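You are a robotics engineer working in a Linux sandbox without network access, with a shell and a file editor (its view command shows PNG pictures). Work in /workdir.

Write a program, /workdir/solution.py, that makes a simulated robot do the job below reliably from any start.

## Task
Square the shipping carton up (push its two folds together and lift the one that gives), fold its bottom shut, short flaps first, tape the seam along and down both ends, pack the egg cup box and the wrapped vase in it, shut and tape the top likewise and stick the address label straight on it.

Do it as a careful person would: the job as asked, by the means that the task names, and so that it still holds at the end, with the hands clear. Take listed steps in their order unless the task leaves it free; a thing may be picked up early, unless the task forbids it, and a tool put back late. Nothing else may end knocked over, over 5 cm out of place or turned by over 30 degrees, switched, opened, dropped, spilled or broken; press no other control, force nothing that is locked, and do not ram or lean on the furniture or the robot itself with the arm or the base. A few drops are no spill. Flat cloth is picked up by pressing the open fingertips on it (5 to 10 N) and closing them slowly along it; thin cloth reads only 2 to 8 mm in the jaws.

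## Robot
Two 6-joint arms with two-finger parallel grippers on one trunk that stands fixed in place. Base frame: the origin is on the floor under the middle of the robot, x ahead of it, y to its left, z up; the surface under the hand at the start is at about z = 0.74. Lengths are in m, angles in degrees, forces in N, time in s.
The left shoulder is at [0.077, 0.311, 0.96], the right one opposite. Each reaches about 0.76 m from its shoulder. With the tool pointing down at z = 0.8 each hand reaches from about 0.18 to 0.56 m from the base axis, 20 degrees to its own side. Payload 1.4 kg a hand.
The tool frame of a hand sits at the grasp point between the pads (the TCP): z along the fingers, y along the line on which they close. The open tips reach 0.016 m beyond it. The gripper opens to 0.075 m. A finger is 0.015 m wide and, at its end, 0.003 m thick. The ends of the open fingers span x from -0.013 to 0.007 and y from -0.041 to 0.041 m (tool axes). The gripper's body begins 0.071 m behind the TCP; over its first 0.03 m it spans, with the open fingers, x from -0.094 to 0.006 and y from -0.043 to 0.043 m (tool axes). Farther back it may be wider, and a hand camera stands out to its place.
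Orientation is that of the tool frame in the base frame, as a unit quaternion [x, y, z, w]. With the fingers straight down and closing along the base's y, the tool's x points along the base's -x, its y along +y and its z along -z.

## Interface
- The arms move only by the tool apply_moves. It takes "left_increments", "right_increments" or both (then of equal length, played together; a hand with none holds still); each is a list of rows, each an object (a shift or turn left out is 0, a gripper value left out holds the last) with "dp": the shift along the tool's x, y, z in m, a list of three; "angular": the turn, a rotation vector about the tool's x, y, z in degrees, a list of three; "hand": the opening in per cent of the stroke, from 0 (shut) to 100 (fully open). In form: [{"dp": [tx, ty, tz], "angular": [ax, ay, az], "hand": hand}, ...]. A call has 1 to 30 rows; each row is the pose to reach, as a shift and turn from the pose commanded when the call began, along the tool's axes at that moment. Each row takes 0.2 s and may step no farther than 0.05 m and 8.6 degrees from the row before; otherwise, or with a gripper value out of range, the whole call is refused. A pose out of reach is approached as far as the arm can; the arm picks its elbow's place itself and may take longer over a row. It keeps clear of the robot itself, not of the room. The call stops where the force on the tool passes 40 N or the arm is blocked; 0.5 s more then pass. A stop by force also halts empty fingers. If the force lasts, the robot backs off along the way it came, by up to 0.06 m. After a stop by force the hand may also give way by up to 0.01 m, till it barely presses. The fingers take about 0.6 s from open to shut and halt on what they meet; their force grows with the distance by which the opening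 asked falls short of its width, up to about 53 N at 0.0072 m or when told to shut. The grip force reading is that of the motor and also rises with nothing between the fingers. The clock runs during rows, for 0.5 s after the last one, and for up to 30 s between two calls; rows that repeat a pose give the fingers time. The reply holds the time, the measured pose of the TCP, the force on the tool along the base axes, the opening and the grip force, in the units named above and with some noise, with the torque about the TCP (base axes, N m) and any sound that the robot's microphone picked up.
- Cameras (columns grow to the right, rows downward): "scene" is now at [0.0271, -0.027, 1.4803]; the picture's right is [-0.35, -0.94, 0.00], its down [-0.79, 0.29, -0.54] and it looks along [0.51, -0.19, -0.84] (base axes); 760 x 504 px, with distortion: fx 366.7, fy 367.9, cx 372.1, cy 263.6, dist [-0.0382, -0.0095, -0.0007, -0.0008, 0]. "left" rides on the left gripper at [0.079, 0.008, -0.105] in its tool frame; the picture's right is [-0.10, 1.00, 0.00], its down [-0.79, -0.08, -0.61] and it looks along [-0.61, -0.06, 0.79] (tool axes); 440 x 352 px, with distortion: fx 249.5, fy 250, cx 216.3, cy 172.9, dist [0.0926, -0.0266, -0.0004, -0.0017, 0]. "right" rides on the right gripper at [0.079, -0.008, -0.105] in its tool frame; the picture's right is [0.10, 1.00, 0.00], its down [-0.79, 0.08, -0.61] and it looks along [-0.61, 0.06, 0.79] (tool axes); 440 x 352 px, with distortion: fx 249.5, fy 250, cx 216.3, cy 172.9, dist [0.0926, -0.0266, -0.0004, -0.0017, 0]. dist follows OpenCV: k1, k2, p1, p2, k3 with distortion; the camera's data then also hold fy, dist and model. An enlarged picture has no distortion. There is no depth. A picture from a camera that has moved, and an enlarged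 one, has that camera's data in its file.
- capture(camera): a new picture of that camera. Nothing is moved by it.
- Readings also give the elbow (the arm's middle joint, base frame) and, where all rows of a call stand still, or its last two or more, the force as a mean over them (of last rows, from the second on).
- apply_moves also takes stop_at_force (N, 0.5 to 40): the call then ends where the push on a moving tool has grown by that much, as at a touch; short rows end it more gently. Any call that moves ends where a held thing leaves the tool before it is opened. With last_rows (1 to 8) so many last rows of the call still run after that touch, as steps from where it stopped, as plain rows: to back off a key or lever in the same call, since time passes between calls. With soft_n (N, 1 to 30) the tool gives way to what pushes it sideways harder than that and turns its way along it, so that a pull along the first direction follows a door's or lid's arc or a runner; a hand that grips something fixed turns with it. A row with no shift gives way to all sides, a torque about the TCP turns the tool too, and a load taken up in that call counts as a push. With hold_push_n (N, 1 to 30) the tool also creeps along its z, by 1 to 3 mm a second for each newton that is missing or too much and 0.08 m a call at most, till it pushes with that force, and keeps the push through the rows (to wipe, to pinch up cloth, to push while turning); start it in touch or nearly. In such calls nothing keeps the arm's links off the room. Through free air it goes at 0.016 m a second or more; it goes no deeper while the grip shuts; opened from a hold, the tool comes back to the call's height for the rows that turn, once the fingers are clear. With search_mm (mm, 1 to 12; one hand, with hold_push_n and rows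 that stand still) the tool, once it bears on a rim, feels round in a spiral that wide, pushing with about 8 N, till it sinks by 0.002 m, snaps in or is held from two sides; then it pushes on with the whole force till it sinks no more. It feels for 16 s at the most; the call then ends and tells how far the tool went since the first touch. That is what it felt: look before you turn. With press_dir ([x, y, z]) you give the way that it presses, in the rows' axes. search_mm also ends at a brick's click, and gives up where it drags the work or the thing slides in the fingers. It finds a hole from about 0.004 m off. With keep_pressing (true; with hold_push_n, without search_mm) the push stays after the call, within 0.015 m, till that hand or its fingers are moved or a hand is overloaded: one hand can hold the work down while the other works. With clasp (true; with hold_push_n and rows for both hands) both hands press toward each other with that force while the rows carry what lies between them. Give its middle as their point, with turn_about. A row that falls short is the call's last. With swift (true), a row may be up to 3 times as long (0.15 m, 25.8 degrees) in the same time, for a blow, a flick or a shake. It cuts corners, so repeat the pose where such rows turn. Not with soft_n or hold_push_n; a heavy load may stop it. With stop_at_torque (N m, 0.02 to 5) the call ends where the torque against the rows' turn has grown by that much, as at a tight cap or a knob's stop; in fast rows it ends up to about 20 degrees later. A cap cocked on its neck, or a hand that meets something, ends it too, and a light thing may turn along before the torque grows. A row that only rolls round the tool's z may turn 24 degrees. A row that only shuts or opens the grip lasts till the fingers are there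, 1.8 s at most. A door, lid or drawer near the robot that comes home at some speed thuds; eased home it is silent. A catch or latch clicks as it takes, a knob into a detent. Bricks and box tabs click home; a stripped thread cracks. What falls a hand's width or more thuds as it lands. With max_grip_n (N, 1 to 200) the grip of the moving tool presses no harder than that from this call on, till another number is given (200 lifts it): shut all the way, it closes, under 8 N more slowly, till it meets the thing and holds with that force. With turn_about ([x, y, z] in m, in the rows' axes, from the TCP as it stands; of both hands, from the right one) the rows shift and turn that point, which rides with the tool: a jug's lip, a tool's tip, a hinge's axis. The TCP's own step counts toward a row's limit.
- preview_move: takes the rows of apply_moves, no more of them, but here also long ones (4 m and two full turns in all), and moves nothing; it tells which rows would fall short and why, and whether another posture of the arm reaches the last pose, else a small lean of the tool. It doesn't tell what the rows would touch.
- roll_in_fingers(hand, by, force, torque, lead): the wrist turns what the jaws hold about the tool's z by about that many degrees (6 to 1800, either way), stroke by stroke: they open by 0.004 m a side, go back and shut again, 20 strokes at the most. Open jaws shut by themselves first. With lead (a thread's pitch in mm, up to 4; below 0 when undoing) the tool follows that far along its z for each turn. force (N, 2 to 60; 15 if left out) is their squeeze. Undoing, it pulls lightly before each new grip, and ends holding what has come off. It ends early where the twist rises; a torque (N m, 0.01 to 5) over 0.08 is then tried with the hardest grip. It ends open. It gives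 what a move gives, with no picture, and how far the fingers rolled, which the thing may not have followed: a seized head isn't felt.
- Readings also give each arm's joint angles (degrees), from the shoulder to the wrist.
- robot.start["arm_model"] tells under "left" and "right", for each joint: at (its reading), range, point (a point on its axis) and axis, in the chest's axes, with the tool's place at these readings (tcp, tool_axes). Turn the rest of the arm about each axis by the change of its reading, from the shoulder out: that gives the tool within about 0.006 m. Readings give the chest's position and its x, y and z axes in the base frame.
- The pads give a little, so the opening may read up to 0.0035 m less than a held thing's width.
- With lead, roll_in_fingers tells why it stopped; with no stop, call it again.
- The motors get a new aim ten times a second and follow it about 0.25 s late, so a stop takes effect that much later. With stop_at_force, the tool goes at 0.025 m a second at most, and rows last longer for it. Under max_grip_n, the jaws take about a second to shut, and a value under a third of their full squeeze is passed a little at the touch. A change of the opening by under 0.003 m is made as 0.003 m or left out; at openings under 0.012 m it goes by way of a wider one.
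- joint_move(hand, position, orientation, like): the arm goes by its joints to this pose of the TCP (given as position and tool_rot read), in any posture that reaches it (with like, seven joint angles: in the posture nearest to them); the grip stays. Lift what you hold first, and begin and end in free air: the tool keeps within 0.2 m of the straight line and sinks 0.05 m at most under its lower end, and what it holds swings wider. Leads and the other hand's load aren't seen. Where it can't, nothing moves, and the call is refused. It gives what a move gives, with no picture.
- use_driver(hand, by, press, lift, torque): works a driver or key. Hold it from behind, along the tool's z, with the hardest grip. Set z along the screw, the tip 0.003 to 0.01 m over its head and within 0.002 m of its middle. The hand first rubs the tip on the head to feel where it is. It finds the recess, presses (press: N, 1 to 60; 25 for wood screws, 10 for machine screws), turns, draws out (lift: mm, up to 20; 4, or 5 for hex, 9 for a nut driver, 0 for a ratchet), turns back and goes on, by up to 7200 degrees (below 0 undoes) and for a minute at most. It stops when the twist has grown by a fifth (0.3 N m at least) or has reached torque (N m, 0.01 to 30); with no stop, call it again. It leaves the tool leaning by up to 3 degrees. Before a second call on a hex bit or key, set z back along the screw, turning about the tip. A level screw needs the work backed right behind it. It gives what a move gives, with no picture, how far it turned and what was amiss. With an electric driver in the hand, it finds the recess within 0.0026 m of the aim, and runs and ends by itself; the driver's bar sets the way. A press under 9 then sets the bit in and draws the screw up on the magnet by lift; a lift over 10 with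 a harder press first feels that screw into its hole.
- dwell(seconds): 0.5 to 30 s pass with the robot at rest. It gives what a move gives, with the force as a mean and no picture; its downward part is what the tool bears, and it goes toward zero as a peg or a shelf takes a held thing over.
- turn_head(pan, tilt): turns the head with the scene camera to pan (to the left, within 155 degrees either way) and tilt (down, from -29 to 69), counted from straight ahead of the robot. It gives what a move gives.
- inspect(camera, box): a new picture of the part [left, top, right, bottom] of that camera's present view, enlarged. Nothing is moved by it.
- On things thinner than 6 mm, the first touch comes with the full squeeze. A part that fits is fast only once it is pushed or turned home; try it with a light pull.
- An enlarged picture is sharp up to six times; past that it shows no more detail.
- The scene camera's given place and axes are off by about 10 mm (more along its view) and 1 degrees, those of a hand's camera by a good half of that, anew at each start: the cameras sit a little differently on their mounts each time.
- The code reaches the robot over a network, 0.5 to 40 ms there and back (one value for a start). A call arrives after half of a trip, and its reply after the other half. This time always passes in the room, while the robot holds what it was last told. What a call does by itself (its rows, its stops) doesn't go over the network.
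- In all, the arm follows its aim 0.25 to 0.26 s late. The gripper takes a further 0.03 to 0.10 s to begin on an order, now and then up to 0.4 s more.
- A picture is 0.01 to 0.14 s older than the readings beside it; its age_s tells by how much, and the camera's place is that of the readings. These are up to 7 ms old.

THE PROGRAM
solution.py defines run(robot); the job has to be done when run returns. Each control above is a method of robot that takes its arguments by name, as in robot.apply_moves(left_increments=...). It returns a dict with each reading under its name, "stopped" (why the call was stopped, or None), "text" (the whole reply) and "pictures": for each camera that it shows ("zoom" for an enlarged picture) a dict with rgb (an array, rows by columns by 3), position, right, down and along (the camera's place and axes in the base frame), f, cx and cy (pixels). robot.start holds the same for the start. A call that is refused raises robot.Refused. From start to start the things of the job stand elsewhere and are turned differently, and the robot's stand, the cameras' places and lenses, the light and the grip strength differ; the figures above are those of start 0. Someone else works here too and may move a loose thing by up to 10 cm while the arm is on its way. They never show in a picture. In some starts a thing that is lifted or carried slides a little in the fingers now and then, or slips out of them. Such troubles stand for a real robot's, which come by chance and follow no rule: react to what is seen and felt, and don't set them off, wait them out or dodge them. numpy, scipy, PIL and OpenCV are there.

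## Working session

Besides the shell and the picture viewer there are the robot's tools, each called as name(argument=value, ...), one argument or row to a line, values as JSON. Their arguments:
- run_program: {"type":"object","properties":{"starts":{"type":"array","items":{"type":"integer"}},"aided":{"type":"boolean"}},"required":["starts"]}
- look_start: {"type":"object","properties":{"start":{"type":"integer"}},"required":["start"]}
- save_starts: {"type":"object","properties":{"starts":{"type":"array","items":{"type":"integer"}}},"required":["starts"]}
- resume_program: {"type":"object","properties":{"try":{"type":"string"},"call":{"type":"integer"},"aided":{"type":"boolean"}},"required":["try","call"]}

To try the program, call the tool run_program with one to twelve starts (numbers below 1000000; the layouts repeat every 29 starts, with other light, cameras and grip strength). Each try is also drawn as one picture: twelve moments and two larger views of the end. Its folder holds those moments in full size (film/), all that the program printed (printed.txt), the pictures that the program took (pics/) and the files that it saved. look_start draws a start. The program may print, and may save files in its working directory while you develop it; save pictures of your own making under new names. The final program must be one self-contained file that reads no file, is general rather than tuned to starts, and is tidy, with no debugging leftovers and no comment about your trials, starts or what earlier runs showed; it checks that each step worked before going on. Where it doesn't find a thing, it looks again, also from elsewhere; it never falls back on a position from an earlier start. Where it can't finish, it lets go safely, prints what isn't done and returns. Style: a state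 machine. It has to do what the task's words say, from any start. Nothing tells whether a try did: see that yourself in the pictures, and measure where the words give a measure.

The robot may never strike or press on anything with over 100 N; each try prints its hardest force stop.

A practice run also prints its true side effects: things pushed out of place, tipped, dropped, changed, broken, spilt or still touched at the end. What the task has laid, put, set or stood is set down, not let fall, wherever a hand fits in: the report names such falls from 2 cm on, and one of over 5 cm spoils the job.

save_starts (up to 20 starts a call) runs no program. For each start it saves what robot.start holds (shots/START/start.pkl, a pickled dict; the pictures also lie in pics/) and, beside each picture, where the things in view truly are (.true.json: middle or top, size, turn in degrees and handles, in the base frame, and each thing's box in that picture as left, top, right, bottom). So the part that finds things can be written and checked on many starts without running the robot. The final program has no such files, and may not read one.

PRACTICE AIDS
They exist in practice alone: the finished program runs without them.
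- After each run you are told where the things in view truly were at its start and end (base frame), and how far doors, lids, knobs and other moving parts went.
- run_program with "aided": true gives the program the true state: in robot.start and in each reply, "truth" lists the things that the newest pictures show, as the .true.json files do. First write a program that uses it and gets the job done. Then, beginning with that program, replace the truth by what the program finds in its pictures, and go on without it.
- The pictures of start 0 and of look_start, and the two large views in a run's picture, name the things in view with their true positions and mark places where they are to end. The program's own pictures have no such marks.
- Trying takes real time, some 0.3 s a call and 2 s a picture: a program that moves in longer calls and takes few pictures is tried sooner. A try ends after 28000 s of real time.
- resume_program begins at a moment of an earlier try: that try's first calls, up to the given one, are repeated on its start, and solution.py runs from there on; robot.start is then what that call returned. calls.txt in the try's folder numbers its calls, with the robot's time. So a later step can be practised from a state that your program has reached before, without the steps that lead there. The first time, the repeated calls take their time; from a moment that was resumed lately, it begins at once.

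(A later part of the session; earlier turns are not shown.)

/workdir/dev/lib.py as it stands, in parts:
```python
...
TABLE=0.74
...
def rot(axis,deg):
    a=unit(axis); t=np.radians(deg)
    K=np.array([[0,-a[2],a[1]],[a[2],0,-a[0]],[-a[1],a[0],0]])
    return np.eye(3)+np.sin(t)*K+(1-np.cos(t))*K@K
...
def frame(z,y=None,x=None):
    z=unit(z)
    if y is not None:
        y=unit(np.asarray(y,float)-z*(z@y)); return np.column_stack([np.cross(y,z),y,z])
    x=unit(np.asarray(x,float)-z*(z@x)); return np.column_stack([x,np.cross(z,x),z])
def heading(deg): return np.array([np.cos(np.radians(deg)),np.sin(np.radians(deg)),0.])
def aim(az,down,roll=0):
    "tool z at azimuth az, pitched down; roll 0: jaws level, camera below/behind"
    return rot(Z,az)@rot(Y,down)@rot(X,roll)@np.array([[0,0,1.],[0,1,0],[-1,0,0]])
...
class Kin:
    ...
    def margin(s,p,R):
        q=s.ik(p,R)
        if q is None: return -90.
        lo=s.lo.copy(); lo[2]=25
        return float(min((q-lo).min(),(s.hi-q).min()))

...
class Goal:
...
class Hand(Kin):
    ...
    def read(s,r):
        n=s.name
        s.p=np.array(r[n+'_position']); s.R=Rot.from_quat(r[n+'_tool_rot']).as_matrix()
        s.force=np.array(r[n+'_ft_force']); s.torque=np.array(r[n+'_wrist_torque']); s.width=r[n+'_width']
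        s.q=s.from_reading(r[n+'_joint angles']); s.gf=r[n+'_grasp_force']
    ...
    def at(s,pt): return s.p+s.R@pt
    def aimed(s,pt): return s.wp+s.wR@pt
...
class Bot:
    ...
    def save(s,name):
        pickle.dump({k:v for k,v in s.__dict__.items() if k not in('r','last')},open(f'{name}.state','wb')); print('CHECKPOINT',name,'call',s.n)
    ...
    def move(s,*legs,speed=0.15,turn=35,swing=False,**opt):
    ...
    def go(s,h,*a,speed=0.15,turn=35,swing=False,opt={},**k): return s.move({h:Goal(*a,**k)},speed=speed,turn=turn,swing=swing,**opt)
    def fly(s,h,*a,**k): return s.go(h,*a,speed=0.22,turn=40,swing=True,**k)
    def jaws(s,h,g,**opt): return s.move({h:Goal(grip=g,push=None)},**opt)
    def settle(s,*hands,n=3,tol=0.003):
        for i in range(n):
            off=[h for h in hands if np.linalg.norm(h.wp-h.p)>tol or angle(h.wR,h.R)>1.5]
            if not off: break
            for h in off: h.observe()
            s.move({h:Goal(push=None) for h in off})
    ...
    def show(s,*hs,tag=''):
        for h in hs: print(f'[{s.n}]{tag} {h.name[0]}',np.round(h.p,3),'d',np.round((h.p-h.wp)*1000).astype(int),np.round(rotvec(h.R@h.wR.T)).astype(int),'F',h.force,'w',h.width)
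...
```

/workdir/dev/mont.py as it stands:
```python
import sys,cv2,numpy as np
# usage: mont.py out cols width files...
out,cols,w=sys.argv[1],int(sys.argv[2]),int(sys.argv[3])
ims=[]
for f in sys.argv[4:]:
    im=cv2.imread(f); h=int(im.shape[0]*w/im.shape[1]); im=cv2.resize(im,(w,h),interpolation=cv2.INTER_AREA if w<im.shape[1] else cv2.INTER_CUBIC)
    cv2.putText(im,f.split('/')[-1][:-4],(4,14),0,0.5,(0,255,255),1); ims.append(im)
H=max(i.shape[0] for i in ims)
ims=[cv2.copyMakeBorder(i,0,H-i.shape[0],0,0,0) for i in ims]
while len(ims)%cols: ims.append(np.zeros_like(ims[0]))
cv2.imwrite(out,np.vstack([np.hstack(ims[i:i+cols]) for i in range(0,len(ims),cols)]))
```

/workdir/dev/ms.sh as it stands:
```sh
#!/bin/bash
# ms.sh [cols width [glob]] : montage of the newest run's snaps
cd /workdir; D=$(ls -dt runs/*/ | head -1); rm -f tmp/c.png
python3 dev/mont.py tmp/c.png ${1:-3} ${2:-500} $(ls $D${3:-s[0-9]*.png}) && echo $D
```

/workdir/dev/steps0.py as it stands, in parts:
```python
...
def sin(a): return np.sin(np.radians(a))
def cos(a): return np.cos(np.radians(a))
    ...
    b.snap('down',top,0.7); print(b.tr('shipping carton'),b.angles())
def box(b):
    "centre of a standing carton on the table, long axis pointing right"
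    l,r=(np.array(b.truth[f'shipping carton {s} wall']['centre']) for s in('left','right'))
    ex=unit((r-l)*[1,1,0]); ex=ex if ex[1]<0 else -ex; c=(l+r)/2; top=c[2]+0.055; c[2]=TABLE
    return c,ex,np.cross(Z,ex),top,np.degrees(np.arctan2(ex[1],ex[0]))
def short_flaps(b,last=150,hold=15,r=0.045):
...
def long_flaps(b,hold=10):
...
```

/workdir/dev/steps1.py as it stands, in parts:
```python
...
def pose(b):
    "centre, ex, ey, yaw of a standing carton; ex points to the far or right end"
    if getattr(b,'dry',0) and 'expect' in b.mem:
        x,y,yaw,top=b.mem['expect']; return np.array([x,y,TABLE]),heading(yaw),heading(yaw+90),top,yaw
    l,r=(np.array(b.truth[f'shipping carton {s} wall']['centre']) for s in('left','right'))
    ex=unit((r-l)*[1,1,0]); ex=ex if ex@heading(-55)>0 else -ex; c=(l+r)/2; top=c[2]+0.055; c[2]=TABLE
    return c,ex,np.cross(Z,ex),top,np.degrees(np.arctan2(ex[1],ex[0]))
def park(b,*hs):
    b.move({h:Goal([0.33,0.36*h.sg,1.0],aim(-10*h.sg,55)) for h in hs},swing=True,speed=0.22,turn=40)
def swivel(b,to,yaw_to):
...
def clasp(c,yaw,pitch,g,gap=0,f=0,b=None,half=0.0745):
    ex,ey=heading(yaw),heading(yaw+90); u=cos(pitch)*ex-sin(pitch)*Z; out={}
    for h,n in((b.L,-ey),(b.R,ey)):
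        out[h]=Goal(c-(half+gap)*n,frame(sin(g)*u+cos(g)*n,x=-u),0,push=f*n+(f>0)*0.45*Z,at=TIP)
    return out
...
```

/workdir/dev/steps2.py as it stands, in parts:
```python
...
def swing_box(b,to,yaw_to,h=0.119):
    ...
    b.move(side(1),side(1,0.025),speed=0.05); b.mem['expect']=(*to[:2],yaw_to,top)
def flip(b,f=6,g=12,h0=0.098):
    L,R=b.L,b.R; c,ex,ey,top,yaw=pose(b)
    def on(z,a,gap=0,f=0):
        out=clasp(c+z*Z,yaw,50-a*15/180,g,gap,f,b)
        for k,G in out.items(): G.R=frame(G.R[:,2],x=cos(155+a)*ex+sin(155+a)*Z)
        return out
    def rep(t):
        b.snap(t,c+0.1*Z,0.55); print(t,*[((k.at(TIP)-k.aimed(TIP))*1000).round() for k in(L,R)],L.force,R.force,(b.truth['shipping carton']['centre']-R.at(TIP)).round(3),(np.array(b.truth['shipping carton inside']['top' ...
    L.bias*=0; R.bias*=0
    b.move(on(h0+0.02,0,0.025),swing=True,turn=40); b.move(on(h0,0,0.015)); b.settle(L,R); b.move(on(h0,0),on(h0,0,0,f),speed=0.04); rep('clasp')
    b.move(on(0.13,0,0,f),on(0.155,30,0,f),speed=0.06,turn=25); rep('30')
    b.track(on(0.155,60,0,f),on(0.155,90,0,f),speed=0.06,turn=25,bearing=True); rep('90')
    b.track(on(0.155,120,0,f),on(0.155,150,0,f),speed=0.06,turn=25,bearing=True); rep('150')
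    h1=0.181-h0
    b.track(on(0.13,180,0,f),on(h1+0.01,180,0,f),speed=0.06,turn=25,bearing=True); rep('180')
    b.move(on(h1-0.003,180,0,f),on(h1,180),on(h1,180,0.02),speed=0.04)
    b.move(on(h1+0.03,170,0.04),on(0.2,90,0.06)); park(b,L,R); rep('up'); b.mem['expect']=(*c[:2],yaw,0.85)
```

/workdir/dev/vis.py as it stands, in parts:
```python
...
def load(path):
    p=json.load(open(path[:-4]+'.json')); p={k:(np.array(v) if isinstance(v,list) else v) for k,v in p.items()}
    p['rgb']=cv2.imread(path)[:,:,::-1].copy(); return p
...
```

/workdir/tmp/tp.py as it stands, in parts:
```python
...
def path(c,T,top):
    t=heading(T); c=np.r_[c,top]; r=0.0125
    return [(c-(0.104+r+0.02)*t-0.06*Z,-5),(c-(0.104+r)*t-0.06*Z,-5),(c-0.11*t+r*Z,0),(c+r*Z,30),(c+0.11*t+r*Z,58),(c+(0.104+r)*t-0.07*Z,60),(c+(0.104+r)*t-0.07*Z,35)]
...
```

resume_program(
  try="066_start0",
  call=323,
  aided=true,
)

```text
start 0: the program ran to its end; ended at 571 s after 22 calls; force stops 0; side effects: none; picture: runs/067_start0/film.png
truly, at the start (base frame, m): shipping carton middle [0.418, -0.008, 0.742], turned -100.0 degrees; egg cup box middle [0.435, 0.176, 0.763], turned -57.0 degrees; shipping carton inside top [0.372, 0.001, 0.813], turned -100.0 degrees; wrapped vase middle [0.605, 0.137, 0.762], turned 7.0 degrees; address label middle [0.317, -0.351, 0.815], turned -76.0 degrees; shipping carton back bottom flap middle [0.305, -0.129, 0.751], turned to 0.0 degrees (shut 90.0, open 0.0); shipping carton back wall middle [0.393, -0.146, 0.751], turned to 178.0 degrees (shut 90.0, open 0.0); shipping carton front bottom flap middle [0.331, 0.008, 0.742], turned to 0.0 degrees (shut 90.0, open 0.0); shipping carton left bottom flap middle [0.34, 0.037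, 0.748], turned to 0.0 degrees (shut 90.0, open 0.0); shipping carton back top flap middle [0.48, -0.162, 0.751], turned to 0.0 degrees (shut 90.0, open 0.0); label feeder middle [0.342, -0.344, 0.777], turned -76.0 degrees; shipping carton left wall middle [0.424, 0.022, 0.748], turned to 2.0 degrees (shut 90.0, open 0.0); shipping carton front top flap middle [0.506, -0.024, 0.742], turned to 0.0 degrees (shut 90.0, open 0.0); shipping carton left top flap middle [0.507, 0.006, 0.748], turned to 0.0 degrees (shut 90.0, open 0.0); red tape gun middle [0.593, -0.413, 0.769], turned 114.0 degrees
truly, at the end (base frame, m): shipping carton middle [0.409, 0.036, 0.795], turned 176.0 degrees; egg cup box middle [0.322, 0.5, 0.763], turned -35.0 degrees; shipping carton inside top [0.414, 0.107, 0.748], turned 176.0 degrees; wrapped vase middle [0.516, 0.472, 0.762], turned 25.0 degrees; address label middle [0.317, -0.351, 0.815], turned -76.0 degrees; label feeder middle [0.342, -0.344, 0.777], turned -76.0 degrees; shipping carton back top flap middle [0.413, 0.179, 0.884], turned to 0.9 degrees (shut 90.0, open 0.0); shipping carton right top flap middle [0.309, 0.115, 0.88], turned to -0.0 degrees (shut 90.0, open 0.0); shipping carton back wall middle [0.413, 0.179, 0.795], turned to 92.8 degrees (shut 90.0, open 0.0); shipping carton right wall middle [0.309, 0.115, 0.795], turned to 87.2 degrees (shut 90.0, open 0.0); shipping carton left top flap middle [0.513, 0.101, 0.88], turned to -0.0 degrees (shut 90.0, open 0.0); shipping carton back bottom flap middle [0.41, 0.144, 0.742], turned to 90.2 degrees (shut 90.0, open 0.0); shipping carton front top flap middle [0.409, 0.036, 0.884], turned to 0.6 degrees (shut 90.0, open 0.0); shipping carton right bottom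 flap middle [0.345, 0.114, 0.746], turned to 89.9 degrees (shut 90.0, open 0.0); red tape gun middle [0.63, -0.396, 0.769], turned 118.0 degrees; shipping carton left wall middle [0.513, 0.101, 0.795], turned to 87.2 degrees (shut 90.0, open 0.0)
truly, parts that move: shipping carton back bottom flap turns from 90 (shut) to 0 (open) degrees: 0 at the start, 0 to 90.3 on the way, 90.2 at the end; shipping carton back wall turns from 90 (shut) to 0 (open) degrees: 178 at the start, 92.8 to 178 on the way, 92.8 at the end; shipping carton front bottom flap turns from 90 (shut) to 0 (open) degrees: 0 at the start, 0 to 90.3 on the way, 90.2 at the end; shipping carton left bottom flap turns from 90 (shut) to 0 (open) degrees: 0 at the start, 0 to 90.8 on the way, 89.9 at the end; shipping carton back top flap turns from 90 (shut) to 0 (open) degrees: 0 at the start, 0 to 0.9 on the way, 0.9 at the end; shipping carton left wall turns from 90 (shut) to 0 (open) degrees: 2 at the start, 2 to 87.2 on the way, 87.2 at the end; shipping carton front top flap turns from 90 (shut) to 0 (open) degrees: 0 at the start, 0 to 0.7 on the way, 0.6 at the end; shipping carton left top flap turns from 90 (shut) to 0 (open) degrees: 0 at the start, 0 to 0 on the way, -0 at the end
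{'name': 'shipping carton inside', 'top': [0.426, 0.103, 0.911], 'size': [0.188, 0.128], 'yaw': 8.0}
clasp [ 2. -1. -2.] [-3.  2.  2.] [-0.5 10.6 -2.6] [ -0.4 -10.8   1. ] [-0.     0.005  0.017] [-0.     0.004  0.066] 0.1454
30 [ 2.  0. -0.] [-8.  2. -1.] [ 0.3  8.  -1.2] [ 1.  -7.4 -0.8] [-0.006  0.005  0.018] [-0.028  0.001  0.062] 0.1458
90 [-1. -2.  2.] [-0.  2.  1.] [ 0.6  8.  -1.8] [ 2.7 -8.5 -1.6] [-0.015  0.002  0.016] [-0.063 -0.007  0.017] 0.1452
150 [ 1. -1.  3.] [-2.  2. -0.] [-0.1  9.5 -0.6] [ 2.9 -8.8 -1.7] [-0.017  0.002  0.006] [-0.043 -0.004 -0.037] 0.1459
180 [14. -0. 16.] [-22.   5. -21.] [0.5 8.8 2.1] [-1.2 -9.5  0.3] [-0.01   0.005  0.003] [-0.002  0.012 -0.047] 0.1484
!! limit left [ 12.  38. 145. -46. -81. 119.]
!! limit left [ 14.  31. 142. -25. -82. 125.]
!! limit left [ 16.  27. 138.  -1. -82. 135.]
!! limit left [ 17.  24. 136.   5. -82. 129.]
!! limit left [ 17.  22. 134.  11. -82. 124.]
!! limit left [ 17.  21. 132.  17. -82. 120.]
up [-5.  4. 11.] [-23.   6. -10.] [0.5 0.3 1. ] [1.  0.9 0.7] [ 0.093  0.389 -0.182] [ 0.089  0.102 -0.24 ] 0.7154
back B=90 front B=90 left B=89 left wall=87 right B=89
CHECKPOINT flipped call 345
```

```bash
cd /workdir; dev/ms.sh 3 400
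```

```text
runs/067_start0/
```

View /workdir/tmp/c.png

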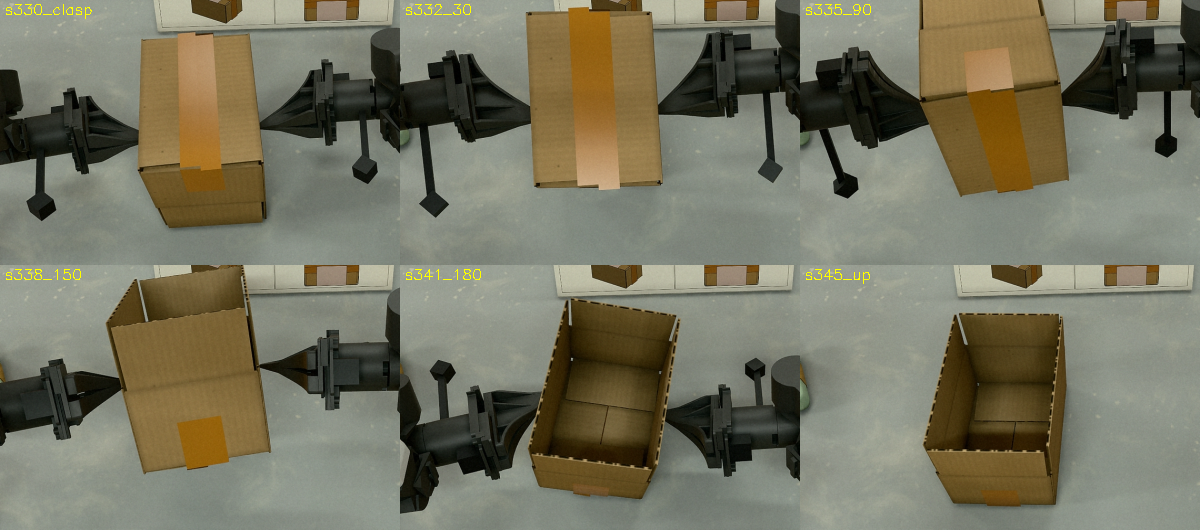

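```bash
cd /workdir
cat > tmp/t1.py <<'E'
import sys; sys.path.insert(0,'/workdir/dev')
from steps1 import *
class B: L,R=Hand('left'),Hand('right')
res=[]
for cx in(0.42,0.45,0.48):
 for cy in(0.14,):
  for yaw in(8,12,16,20):
   for p0 in(30,40,50):
    for p1 in(50,60,70):
     for x0 in(320,330):
      m=[]
      for z,a in((0.106,0),(0.155,30),(0.155,90),(0.155,150),(0.075,180)):
        out=clasp(np.array([cx,cy,TABLE+z]),yaw,p0+(p1-p0)*a/180,12,0,0,B)
        for k,G in out.items():
            M=frame(G.R[:,2],x=cos(x0-a)*heading(yaw)+sin(x0-a)*Z); m.append(k.margin(G.p-M@TIP,M))
      res.append((round(min(m)),cx,cy,yaw,p0,p1,x0,np.round(m).astype(int)))
for r in sorted(res,key=lambda r:-r[0])[:8]: print(r)
E
python3 tmp/t1.py
```

```text
(12, 0.42, 0.14, 20, 50, 50, 320, array([14, 15, 15, 14, 13, 13, 12, 12, 12, 12]))
(12, 0.42, 0.14, 20, 50, 50, 330, array([13, 15, 15, 14, 14, 13, 12, 13, 12, 12]))
(11, 0.42, 0.14, 20, 50, 60, 320, array([14, 15, 15, 14, 13, 13, 12, 12, 11, 12]))
(11, 0.42, 0.14, 20, 50, 60, 330, array([13, 15, 15, 14, 13, 13, 12, 12, 11, 12]))
(11, 0.42, 0.14, 20, 50, 70, 320, array([14, 15, 15, 14, 13, 13, 11, 12, 11, 11]))
(11, 0.42, 0.14, 20, 50, 70, 330, array([13, 15, 15, 14, 13, 13, 12, 12, 11, 12]))
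(11, 0.45, 0.14, 20, 40, 50, 320, array([11, 14, 17, 13, 15, 12, 13, 12, 13, 11]))
(11, 0.45, 0.14, 20, 40, 60, 320, array([11, 14, 17, 13, 14, 12, 13, 11, 12, 11]))
```

```bash
cd /workdir; python3 - <<'E'
s=open('dev/steps2.py').read()
i=s.index('def flip')
s=s[:i]+'''def flip(b,f=9.5,g=12,h0=0.106):
    L,R=b.L,b.R; c,ex,ey,top,yaw=pose(b); h1=0.181-h0
    def on(z,a,gap=0,f=0):
        out=clasp(c+z*Z,yaw,50,g,gap,f,b)
        for k,G in out.items(): G.R=frame(G.R[:,2],x=cos(325-a)*ex+sin(325-a)*Z)
        return out
    def rep(t):
        b.snap(t,c+0.1*Z,0.55); print(t,*[((k.at(TIP)-k.aimed(TIP))*1000).round() for k in(L,R)],L.force,R.force,(np.array(b.truth['shipping carton inside']['top'])-(L.at(TIP)+R.at(TIP))/2).round(3),round(np.linalg.norm(L.at(TIP)-R.at(TIP)),4))
    L.bias*=0; R.bias*=0
    b.move(on(h0+0.02,0,0.025),swing=True,turn=40); b.move(on(h0,0,0.015)); b.settle(L,R); b.move(on(h0,0),on(h0,0,0,f),speed=0.04); rep('clasp')
    b.move(on(0.13,0,0,f),on(0.155,30,0,f),speed=0.06,turn=25); rep('30')
    b.move(on(0.155,90,0,f),speed=0.06,turn=25); rep('90')
    b.move(on(0.15,150,0,f),speed=0.06,turn=25); rep('150')
    b.move(on(0.125,180,0,f),on(h1+0.015,180,0,f),speed=0.06,turn=25); rep('180')
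    b.move(on(h1-0.002,180,0,f),on(h1,180),on(h1,180,0.02),speed=0.04); L.bias*=0; R.bias*=0
    b.move(on(h1+0.03,175,0.04),on(0.2,120,0.05)); park(b,L,R); rep('up'); b.mem['expect']=(*c[:2],yaw,0.85)
'''
open('dev/steps2.py','w').write(s)
E
cat > dev/exp.py <<'E'
from steps2 import *
def run(robot):
    b=Bot(robot,'/workdir/runs/062_start0/taped.state'); L,R=b.L,b.R
    swing_box(b,(0.425,0.14),20); b.snap('swung',[0.42,0.1,0.85],0.55); print(pose(b)); b.save('swung')
    flip(b); print(b.angles(),pose(b)); b.save('flipped')
    b.fly(L,[0.42,0.33,0.9],aim(0,90,0),100); b.snap('hand',[0.42,0.33,1.0],0.35)
    b.fly(L,[0.42,0.25,0.98],aim(90,90,0),100); b.snap('hand',[0.42,0.25,1.05],0.35)
    b.fly(L,[0.4,0.05,1.1],aim(-80,0,-90),100); b.snap('hand',[0.4,0.12,1.1],0.35)
E
python3 dev/dry.py 2>&1 | grep -v '\[0. 0. 0.\]' | cut -c1-200| tail -20
```

```text
dry ok
```

resume_program(
  try="062_start0",
  call=311,
  aided=true,
)

```text
start 0: the program ran to its end; ended at 576 s after 37 calls; force stops 0; side effects: none; picture: runs/068_start0/film.png
truly, at the start (base frame, m): shipping carton middle [0.418, -0.008, 0.742], turned -100.0 degrees; egg cup box middle [0.435, 0.176, 0.763], turned -57.0 degrees; shipping carton inside top [0.372, 0.001, 0.813], turned -100.0 degrees; wrapped vase middle [0.605, 0.137, 0.762], turned 7.0 degrees; address label middle [0.317, -0.351, 0.815], turned -76.0 degrees; shipping carton back bottom flap middle [0.305, -0.129, 0.751], turned to 0.0 degrees (shut 90.0, open 0.0); shipping carton back wall middle [0.393, -0.146, 0.751], turned to 178.0 degrees (shut 90.0, open 0.0); shipping carton front bottom flap middle [0.331, 0.008, 0.742], turned to 0.0 degrees (shut 90.0, open 0.0); shipping carton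 left bottom flap middle [0.34, 0.037, 0.748], turned to 0.0 degrees (shut 90.0, open 0.0); shipping carton back top flap middle [0.48, -0.162, 0.751], turned to 0.0 degrees (shut 90.0, open 0.0); label feeder middle [0.342, -0.344, 0.777], turned -76.0 degrees; shipping carton left wall middle [0.424, 0.022, 0.748], turned to 2.0 degrees (shut 90.0, open 0.0); shipping carton front top flap middle [0.506, -0.024, 0.742], turned to 0.0 degrees (shut 90.0, open 0.0); shipping carton left top flap middle [0.507, 0.006, 0.748], turned to 0.0 degrees (shut 90.0, open 0.0); red tape gun middle [0.593, -0.413, 0.769], turned 114.0 degrees
truly, at the end (base frame, m): shipping carton middle [0.433, 0.084, 0.795], turned -163.0 degrees; egg cup box middle [0.322, 0.5, 0.763], turned -35.0 degrees; shipping carton inside top [0.412, 0.153, 0.748], turned -163.0 degrees; wrapped vase middle [0.516, 0.472, 0.762], turned 25.0 degrees; address label middle [0.317, -0.351, 0.815], turned -76.0 degrees; shipping carton front top flap middle [0.433, 0.085, 0.884], turned to 0.6 degrees (shut 90.0, open 0.0); label feeder middle [0.342, -0.344, 0.777], turned -76.0 degrees; shipping carton right top flap middle [0.312, 0.121, 0.88], turned to 0.3 degrees (shut 90.0, open 0.0); shipping carton back top flap middle [0.385, 0.219, 0.884], turned to 1.0 degrees (shut 90.0, open 0.0); shipping carton left top flap middle [0.506, 0.182, 0.88], turned to -0.0 degrees (shut 90.0, open 0.0); shipping carton right wall middle [0.312, 0.121, 0.795], turned to 87.2 degrees (shut 90.0, open 0.0); shipping carton back wall middle [0.384, 0.219, 0.795], turned to 92.8 degrees (shut 90.0, open 0.0); shipping carton left wall middle [0.506, 0.182, 0.795], turned to 87.2 degrees (shut 90.0, open 0.0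); shipping carton front bottom flap middle [0.423, 0.118, 0.742], turned to 90.2 degrees (shut 90.0, open 0.0); red tape gun middle [0.63, -0.396, 0.769], turned 118.0 degrees; shipping carton back bottom flap middle [0.395, 0.185, 0.742], turned to 90.2 degrees (shut 90.0, open 0.0)
truly, parts that move: shipping carton back bottom flap turns from 90 (shut) to 0 (open) degrees: 0 at the start, 0 to 90.3 on the way, 90.2 at the end; shipping carton back wall turns from 90 (shut) to 0 (open) degrees: 178 at the start, 92.8 to 178 on the way, 92.8 at the end; shipping carton front bottom flap turns from 90 (shut) to 0 (open) degrees: 0 at the start, 0 to 90.3 on the way, 90.2 at the end; shipping carton left bottom flap turns from 90 (shut) to 0 (open) degrees: 0 at the start, 0 to 90.8 on the way, 89.9 at the end; shipping carton back top flap turns from 90 (shut) to 0 (open) degrees: 0 at the start, 0 to 1.3 on the way, 1 at the end; shipping carton left wall turns from 90 (shut) to 0 (open) degrees: 2 at the start, 2 to 87.2 on the way, 87.2 at the end; shipping carton front top flap turns from 90 (shut) to 0 (open) degrees: 0 at the start, 0 to 0.7 on the way, 0.6 at the end; shipping carton left top flap turns from 90 (shut) to 0 (open) degrees: 0 at the start, 0 to 0 on the way, -0 at the end
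(array([0.4275, 0.1475, 0.74  ]), array([0.9571, 0.2896, 0.    ]), array([-0.2896,  0.9571,  0.    ]), np.float64(0.919), np.float64(16.83393082067916))
CHECKPOINT swung call 323
!! limit left [ 21.  19. 149. -10. -81. 123.]
clasp [-6. -3. -9.] [3. 2. 7.] [-2.   7.3 -0.1] [ 2.2 -9.2  0.4] [0.001 0.007 0.069] 0.1482
30 [-3. -2. -6.] [4. 1. 7.] [-2.6  7.6 -3.2] [ 2.8 -8.6 -1.5] [0.03  0.014 0.056] 0.1487
90 [-0. -0. -2.] [-3.  1.  5.] [-3.2  7.2  0.4] [-0.5 -9.1 -0.1] [ 0.053  0.015 -0.003] 0.1475
150 [ 8.  3. -2.] [-6.  1. 11.] [-2.9  9.6 -0.8] [-0.1 -9.7  2.7] [ 0.02  -0.    -0.048] 0.1485
180 [ 6.  3. -5.] [-8.  1. 12.] [-2.3  8.4  0.2] [  0.2 -10.9   2.2] [-0.011 -0.009 -0.053] 0.1488
up [ 1. -3.  2.] [ 3.  3. -1.] [ 0.9 -0.2  1.2] [ 0.9 -0.1  1.2] [ 0.071  0.153 -0.239] 0.7109
back B=90 front B=90 left B=89 left wall=87 right B=89 (array([0.409 , 0.1515, 0.74  ]), array([ 0.954,  0.3  , -0.   ]), array([-0.3  ,  0.954,  0.   ]), np.float64(0.8500000000000001), np.float64(17.454867793228587))
CHECKPOINT flipped call 342
```

```bash
cd /workdir; dev/ms.sh 4 400
```

```text
runs/068_start0/
```

View /workdir/tmp/c.png

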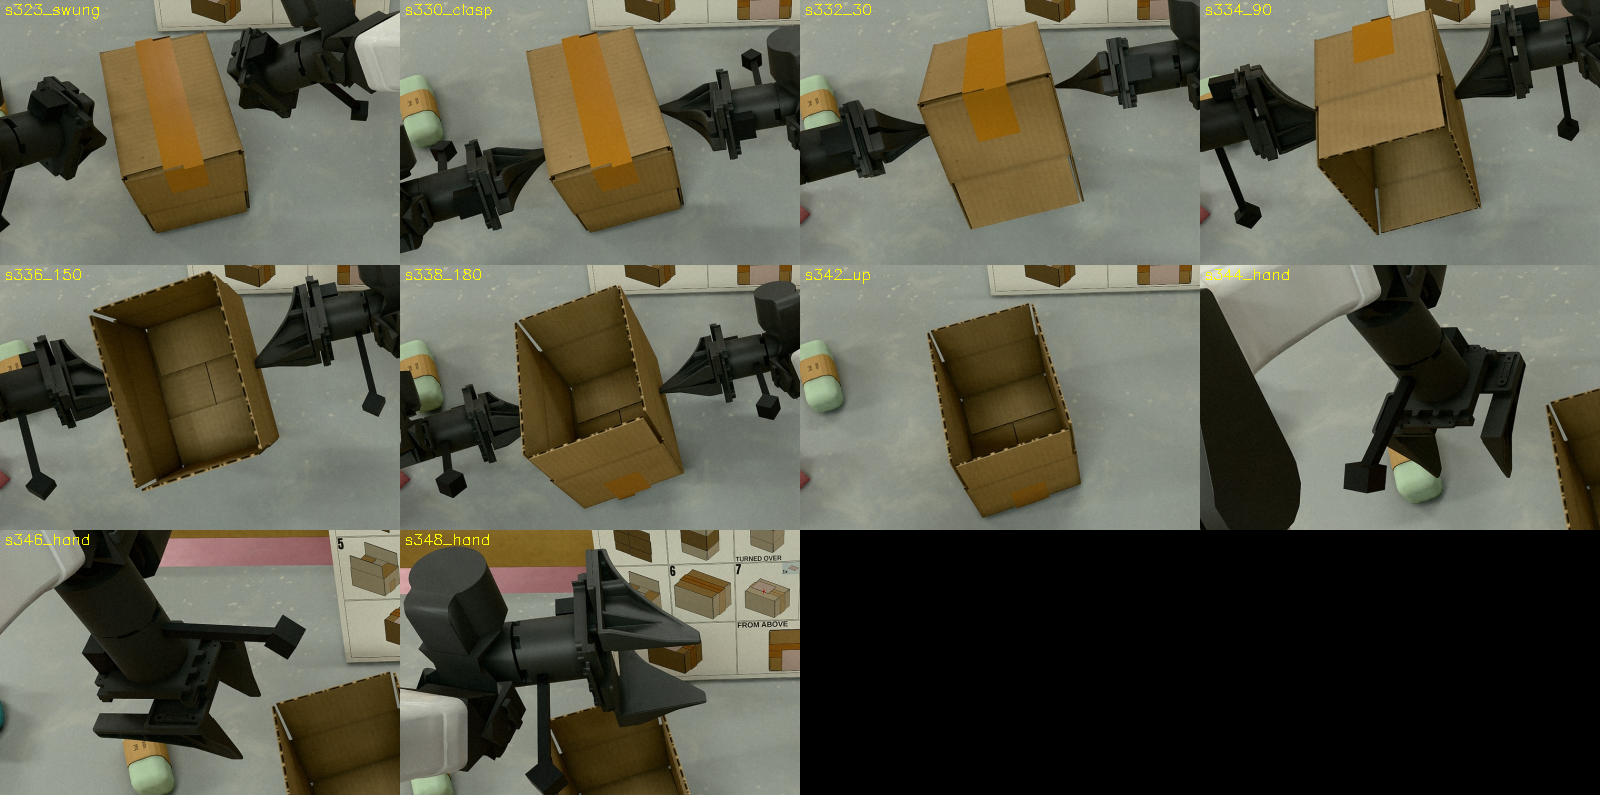

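```bash
cd /workdir
cat >> dev/steps2.py <<'E'
def pack(b,name,side,lean=11):
    L=b.L; c,ex,ey,top,yaw=pose(b); t=b.truth[name]; p=np.array(t['centre']); wide=t['size'][1]; high=t['size'][2]
    a=(t['yaw']+90-20)%180-90+20; M=aim(a,90); up=0.008
    L.bias*=0; b.fly(L,p+0.1*Z,M,100); b.go(L,p+0.05*Z); b.settle(L); b.go(L,p+up*Z,speed=0.08); b.settle(L); b.jaws(L,0,max_grip_n=20); b.show(L)
    L.weight=1; b.go(L,np.r_[p[:2],0.99]); M=rot(ex,side*lean)@aim(yaw,90)
    q=c+0.004*ex+side*(0.064-wide/2-0.008)*ey+(0.009+high/2+up+0.005)*Z; z=M[:,2]
    b.fly(L,q+0.205*Z-side*0.022*ey,M); b.settle(L); b.snap('over',c+0.15*Z,0.45); b.hsnap('over','left')
    b.track({L:Goal(q+0.14*Z-side*0.012*ey)},{L:Goal(q+0.08*Z-side*0.004*ey)},speed=0.08); b.settle(L); b.show(L); b.snap('in',c+0.1*Z,0.45)
    b.go(L,q+0.02*Z,speed=0.04); b.settle(L); b.go(L,q,speed=0.03); b.show(L); b.snap('low',c+0.1*Z,0.45); print(b.tr(name))
    L.weight=0; b.jaws(L,(L.width+0.012)/0.075*100,max_grip_n=200); b.go(L,q+0.06*Z-side*0.006*ey,speed=0.06); b.go(L,q+0.19*Z-side*0.02*ey,speed=0.1); park(b,L)
    b.snap('packed',c+0.1*Z,0.45); print(b.tr(name),pose(b)[0],pose(b)[4],b.angles())
E
cat > dev/exp.py <<'E'
from steps2 import *
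def run(robot):
    b=Bot(robot,'/workdir/runs/068_start0/flipped.state'); L,R=b.L,b.R; b.mem['watch']=('top','left wall')
    b.go(L,[0.3,0.3,1.0],aim(-20,80)); b.snap('items',[0.4,0.5,0.75],0.5)
    pack(b,'wrapped vase',-1); pack(b,'egg cup box',1); b.save('packed')
E
python3 dev/dry.py 2>&1 | grep -v '\[0. 0. 0.\]' | cut -c1-200| tail -20
```

```text
Traceback (most recent call last):
  File "/workdir/dev/dry.py", line 28, in <module>
    exp.run(Fake()); print('dry ok')
    ~~~~~~~^^^^^^^^
  File "/workdir/dev/exp.py", line 5, in run
    pack(b,'wrapped vase',-1); pack(b,'egg cup box',1); b.save('packed')
    ~~~~^^^^^^^^^^^^^^^^^^^^^
  File "/workdir/dev/steps2.py", line 31, in pack
    L.bias*=0; b.fly(L,p+0.1*Z,M,100); b.go(L,p+0.05*Z); b.settle(L); b.go(L,p+up*Z,speed=0.08); b.settle(L); b.jaws(L,0,max_grip_n=20); b.show(L)
               ~~~~~^^^^^^^^^^^^^^^^^
  File "/workdir/dev/lib.py", line 178, in fly
    def fly(s,h,*a,**k): return s.go(h,*a,speed=0.22,turn=40,swing=True,**k)
                                ~~~~^^^^^^^^^^^^^^^^^^^^^^^^^^^^^^^^^^^^^^^^
  File "/workdir/dev/lib.py", line 177, in go
    def go(s,h,*a,speed=0.15,turn=35,swing=False,opt={},**k): return s.move({h:Goal(*a,**k)},speed=speed,turn=turn,swing=swing,**opt)
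                                                                     ~~~~~~^^^^^^^^^^^^^^^^^^^^^^^^^^^^^^^^^^^^^^^^^^^^^^^^^^^^^^^^^^
  File "/workdir/dev/lib.py", line 131, in move
    if q1 is None: raise RuntimeError('unreachable %s %s'%(h.name,p1))
                   ^^^^^^^^^^^^^^^^^^^^^^^^^^^^^^^^^^^^^^^^^^^^^^^^^^^
RuntimeError: unreachable left [0.516 0.472 0.862]
```

```bash
cd /workdir; python3 - <<'E'
s=open('dev/steps2.py').read()
s=s.replace("def pack(b,name,side,lean=11):","def pack(b,name,side,lean=11,lam=0):")
s=s.replace("M=aim(a,90); up=0.008","M=aim(a,90-lam); up=0.008")
s=s.replace("b.go(L,np.r_[p[:2],0.99]); M=rot(ex,side*lean)@aim(yaw,90)","b.go(L,p+0.08*Z); b.fly(L,[0.38,0.42,0.99],aim(yaw,90-lam)); M=rot(ex,side*lean)@aim(yaw,90-lam)")
s=s.replace("q=c+0.004*ex+","q=c+(0.004+0.088*sin(lam))*ex+")
open('dev/steps2.py','w').write(s)
E
sed -i "s/pack(b,'wrapped vase',-1)/pack(b,'wrapped vase',-1,lam=12)/" dev/exp.py
python3 dev/dry.py 2>&1 | grep -v '\[0. 0. 0.\]' | cut -c1-200| tail -8; python3 -c "
import sys; sys.path.insert(0,'dev')
from lib import *
print((rot(X,11)@aim(0,90))[:,2])"
```

```text
{'centre': [0.516, 0.472, 0.762], 'yaw': 25.0, 'tilt': 0, 'foot_top_z': [0.74, 0.784], 'size': [0.125, 0.046, 0.044]} [0.4275 0.1475 0.74  ] 16.83393082067916 back T=1 front T=0 left T=0 left wall=87 
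line 32 left margin 3 [0.3789 0.4201 0.9896] [20. 27. 69. 85.  1.  3.]
line 34 left margin -2 [0.5193 0.1207 0.9814] [-21.  55.  23.  87.   9. -39.]
line 35 left margin 5 [0.5031 0.1301 0.9769] [-21.  48.  37.  83.   9. -39.]
{'centre': [0.322, 0.5, 0.763], 'yaw': -35.0, 'tilt': 0, 'foot_top_z': [0.74, 0.786], 'size': [0.1, 0.054, 0.046]}
line 37 left margin 5 [0.5013 0.1283 0.9623] [-21.  50.  36.  83.   9. -39.]
{'centre': [0.322, 0.5, 0.763], 'yaw': -35.0, 'tilt': 0, 'foot_top_z': [0.74, 0.786], 'size': [0.1, 0.054, 0.046]} [0.4275 0.1475 0.74  ] 16.83393082067916 back T=1 front T=0 left T=0 left wall=87 rig
dry ok
[ 0.      0.1908 -0.9816]
```

```bash
cd /workdir; python3 - <<'E'
s=open('dev/steps2.py').read()
s=s.replace("M=aim(a,90-lam); up=0.008","M=aim(a,90-lam); up=0.008; p=p+0.015*heading(a)")
s=s.replace("b.fly(L,[0.38,0.42,0.99],aim(yaw,90-lam))","b.fly(L,[0.38,0.38,0.98],aim(yaw,90-lam))")
s=s.replace("q+0.205*Z","q+0.195*Z")
open('dev/steps2.py','w').write(s)
E
sed -i "s/lam=12/lam=15/; s/pack(b,'egg cup box',1)/pack(b,'egg cup box',1,lam=15)/; s/b.mem\['watch'\]=/b.mem.pop('expect'); b.mem['watch']=/" dev/exp.py
python3 dev/dry.py 2>&1 | grep '^line\|dry\|Err' | cut -c1-200| tail -8
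```

```text
dry ok
```

resume_program(
  try="068_start0",
  call=342,
  aided=true,
)

```text
start 0: the program ran to its end; ended at 631 s after 54 calls; force stops 0; side effects: none; picture: runs/069_start0/film.png
truly, at the start (base frame, m): shipping carton middle [0.418, -0.008, 0.742], turned -100.0 degrees; egg cup box middle [0.435, 0.176, 0.763], turned -57.0 degrees; shipping carton inside top [0.372, 0.001, 0.813], turned -100.0 degrees; wrapped vase middle [0.605, 0.137, 0.762], turned 7.0 degrees; address label middle [0.317, -0.351, 0.815], turned -76.0 degrees; shipping carton back bottom flap middle [0.305, -0.129, 0.751], turned to 0.0 degrees (shut 90.0, open 0.0); shipping carton back wall middle [0.393, -0.146, 0.751], turned to 178.0 degrees (shut 90.0, open 0.0); shipping carton front bottom flap middle [0.331, 0.008, 0.742], turned to 0.0 degrees (shut 90.0, open 0.0); shipping carton left bottom flap middle [0.34, 0.037, 0.748], turned to 0.0 degrees (shut 90.0, open 0.0); shipping carton back top flap middle [0.48, -0.162, 0.751], turned to 0.0 degrees (shut 90.0, open 0.0); label feeder middle [0.342, -0.344, 0.777], turned -76.0 degrees; shipping carton left wall middle [0.424, 0.022, 0.748], turned to 2.0 degrees (shut 90.0, open 0.0); shipping carton front top flap middle [0.506, -0.024, 0.742], turned to 0.0 degrees (shut 90.0, open 0.0); shipping carton left top flap middle [0.507, 0.006, 0.748], turned to 0.0 degrees (shut 90.0, open 0.0); red tape gun middle [0.593, -0.413, 0.769], turned 114.0 degrees
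truly, at the end (base frame, m): shipping carton middle [0.422, 0.09, 0.795], turned -169.0 degrees; egg cup box middle [0.413, 0.188, 0.77], turned 12.0 degrees; shipping carton inside top [0.409, 0.161, 0.748], turned -169.0 degrees; wrapped vase middle [0.426, 0.119, 0.769], turned 9.0 degrees; address label middle [0.317, -0.351, 0.815], turned -76.0 degrees; shipping carton back top flap middle [0.389, 0.23, 0.884], turned to -0.6 degrees (shut 90.0, open 0.0); label feeder middle [0.342, -0.344, 0.777], turned -76.0 degrees; shipping carton back wall middle [0.389, 0.23, 0.795], turned to 92.8 degrees (shut 90.0, open 0.0); shipping carton right top flap middle [0.305, 0.141, 0.88], turned to -1.2 degrees (shut 90.0, open 0.0); shipping carton left top flap middle [0.506, 0.179, 0.88], turned to -1.4 degrees (shut 90.0, open 0.0); shipping carton right wall middle [0.305, 0.141, 0.795], turned to 87.2 degrees (shut 90.0, open 0.0); shipping carton front top flap middle [0.422, 0.09, 0.884], turned to -0.6 degrees (shut 90.0, open 0.0); shipping carton back bottom flap middle [0.396, 0.195, 0.742], turned to 90.1 degrees (shut 90.0, open 0.0); shipping carton left wall middle [0.506, 0.179, 0.795], turned to 87.2 degrees (shut 90.0, open 0.0); shipping carton left bottom flap middle [0.471, 0.171, 0.746], turned to 89.9 degrees (shut 90.0, open 0.0); shipping carton front bottom flap middle [0.415, 0.125, 0.742], turned to 90.2 degrees (shut 90.0, open 0.0)
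truly, parts that move: shipping carton back bottom flap turns from 90 (shut) to 0 (open) degrees: 0 at the start, 0 to 90.3 on the way, 90.1 at the end; shipping carton back wall turns from 90 (shut) to 0 (open) degrees: 178 at the start, 92.8 to 178 on the way, 92.8 at the end; shipping carton front bottom flap turns from 90 (shut) to 0 (open) degrees: 0 at the start, 0 to 90.3 on the way, 90.2 at the end; shipping carton left bottom flap turns from 90 (shut) to 0 (open) degrees: 0 at the start, 0 to 90.8 on the way, 89.9 at the end; shipping carton back top flap turns from 90 (shut) to 0 (open) degrees: 0 at the start, -0.6 to 1.3 on the way, -0.6 at the end; shipping carton left wall turns from 90 (shut) to 0 (open) degrees: 2 at the start, 2 to 87.2 on the way, 87.2 at the end; shipping carton front top flap turns from 90 (shut) to 0 (open) degrees: 0 at the start, -0.6 to 0.7 on the way, -0.6 at the end; shipping carton left top flap turns from 90 (shut) to 0 (open) degrees: 0 at the start, -10.8 to 0 on the way, -1.4 at the end
[351] l [0.531 0.478 0.769] d [ 2 -1 -1] [0 0 0] F [1.9 0.2 3.8] w 0.0463
[360] l [0.442 0.132 0.863] d [-1  1 -1] [0 0 0] F [-0.6 -0.1 -0.5] w 0.0462
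[363] l [0.448 0.127 0.795] d [ 4 -1 11] [ 0 -1  1] F [-1.9  0.8  3.8] w 0.0462
{'centre': [0.432, 0.122, 0.79], 'yaw': 18.0, 'tilt': 11, 'foot_top_z': [0.763, 0.816], 'size': [0.125, 0.046, 0.044]}
{'centre': [0.427, 0.123, 0.769], 'yaw': 18.0, 'tilt': 0, 'foot_top_z': [0.747, 0.791], 'size': [0.125, 0.046, 0.044]} [0.4055 0.151  0.74  ] 12.467822336213176 back T=1 front T=0 left T=-1 left wall=87 right T=-1
[375] l [0.336 0.492 0.769] d [ 2  1 -2] [ 0 -1  0] F [-1.2 -0.3 -0.6] w 0.0547
[386] l [0.424 0.182 0.864] d [-2  1 -1] [0 0 0] F [-0.3  0.2 -0.6] w 0.0546
[390] l [0.428 0.187 0.794] d [3 2 9] [ 1 -1  0] F [-2.4 -1.1  4.9] w 0.0546
{'centre': [0.412, 0.183, 0.787], 'yaw': 14.0, 'tilt': 8, 'foot_top_z': [0.759, 0.814], 'size': [0.1, 0.054, 0.046]}
{'centre': [0.413, 0.188, 0.77], 'yaw': 12.0, 'tilt': 0, 'foot_top_z': [0.747, 0.793], 'size': [0.1, 0.054, 0.046]} [0.4055 0.16   0.74  ] 10.705684910472304 back T=0 front T=0 left T=-1 left wall=87 right T=-1
CHECKPOINT packed call 396
```

```bash
cd /workdir; dev/ms.sh 4 400
```

```text
runs/069_start0/
```

View /workdir/tmp/c.png

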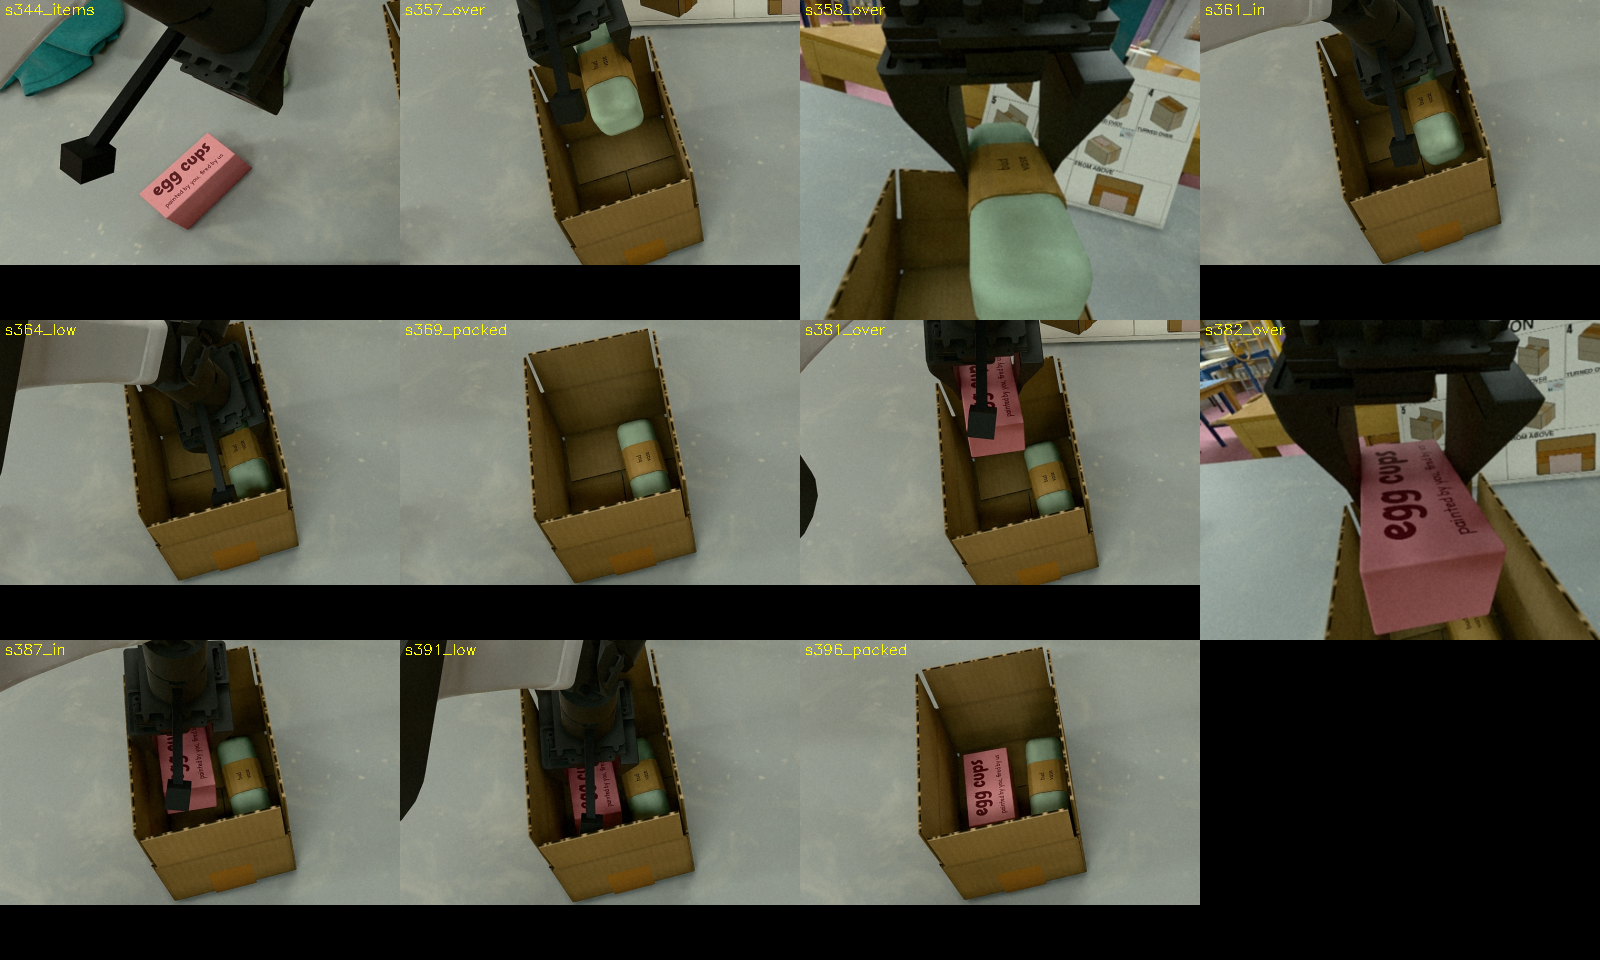

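```bash
cd /workdir
python3 - <<'E'
s=open('dev/steps0.py').read()
s=s.replace('''def box(b):
    "centre of a standing carton on the table, long axis pointing right"
''','''def box(b):
    "centre of a standing carton on the table, long axis pointing right"
    if getattr(b,'dry',0) and 'expect' in b.mem:
        x,y,yaw,top=b.mem['expect']; return np.array([x,y,TABLE]),heading(yaw),heading(yaw+90),top,yaw
''')
open('dev/steps0.py','w').write(s)
E
cat > dev/exp.py <<'E'
from steps2 import *
def run(robot):
    b=Bot(robot,'/workdir/runs/069_start0/packed.state'); L,R=b.L,b.R; b.mem['watch']=('top','left wall')
    swivel(b,(0.42,0.02),-90); park(b,L); b.snap('sw',[0.42,0,0.85],0.5); print(pose(b)); b.save('swiv1')
    short_flaps(b); park(b,L,R); b.snap('sf',[0.42,0,0.85],0.5); print(b.angles()); b.save('shorts')
    swivel(b,(0.42,0.03),-30); b.snap('sw',[0.42,0,0.85],0.5); print(pose(b))
    long_flaps(b,dbg=False); b.snap('lf',[0.42,0,0.85],0.5); print(b.angles(),pose(b)); b.save('longs')
E
python3 dev/dry.py 2>&1 | grep '^line\|dry\|Err' | cut -c1-200| tail -18; cat runs/059_start0/printed.txt | head -20; ls runs/059_start0
```

```text
dry ok
[219] r [ 0.641 -0.46   0.769] d [-2  2  9] [2 0 0] F [-7.8  1.5  6.5] w 0.0529
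[220] r [ 0.644 -0.46   0.766] d [2 3 6] [ 2 -1  0] F [-3.9 -0.2  3.9] w 0.0389
[221] r [ 0.618 -0.472  0.907] d [  0   2 -23] [2 1 0] F [-0.1 -0.3 -4.2] w 0.0218
[ 1.0846 -1.2008 -2.0466  3.3659 -1.0798 -2.8775]
[0.1825 0.0372 0.0484] [-0.9597  0.     -0.2809]
CHECKPOINT gun call 236
before [ 0.141 -0.054  0.   ] [-0. -0.  0.] true [ 0.142 -0.058  0.002] [-0.1 -1.1 -0.5] [0.414  0.0355] -32
wall [ 0.101 -0.055 -0.003] [0. 2. 1.] true [ 0.103 -0.059  0.   ] [-6.5  0.  -0.9] [0.414  0.0355] -32
  ~ heard: rip
up [ 0.1   -0.012 -0.007] [0. 2. 1.] true [ 0.103 -0.016 -0.004] [-7.2  0.1 -0.1] [0.414  0.0355] -32
  ~ heard: rip, rip
over [ 0.084  0.017 -0.005] [-0.  0. -0.] true [ 0.083  0.015 -0.001] [ 1.4  0.4 -6.1] [0.414  0.0355] -32
  ~ heard: rip
  ~ heard: rip
half [0.016 0.016 0.001] [ 0. -0. -0.] true [0.015 0.015 0.009] [ 0.6  0.9 -5.7] [0.414  0.0355] -32
CHECKPOINT half call 257
  ~ heard: rip
  ~ heard: rip
  ~ heard: rip, rip
  ~ heard: rip
calls.txt
down.state
film
film.png
gun.state
half.state
pics
printed.txt
s227_gun.png
s236_hold.png
s245_before.png
s247_wall.png
s250_up.png
s252_over.png
s256_half.png
s257_half.png
s265_roll.png
s274_held.png
s276_edge.png
s278_turned.png
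s281_down.png
solution.py
```

```bash
cd /workdir; python3 - <<'E'
import sys; sys.path.insert(0,'dev')
from lib import *
d=pickle.load(open('runs/059_start0/gun.state','rb')); L,R=d['L'],d['R']; c,ex,ey,top,yaw=d['mem']['box']
print(yaw,L.wR,(L.aimed(TIP)-c)@ex,(L.aimed(TIP)-c)@ey,L.grip); z=L.wR[:,2]; print(np.degrees(np.arctan2(z[1],z[0])),np.degrees(np.arcsin(-z[2]))); print(R.wp,R.wR)
E
```

```text
-31.58912643561754 [[-0.6525  0.5238  0.5475]
 [ 0.4013  0.8518 -0.3367]
 [-0.6428  0.     -0.766 ]] -0.050000000000000024 -1.0002070940351585e-17 60.0
-31.58912643561754 50.0
[ 0.5  -0.25  1.08] [[ 0.     -0.6428  0.766 ]
 [ 0.      0.766   0.6428]
 [-1.      0.      0.    ]]
```

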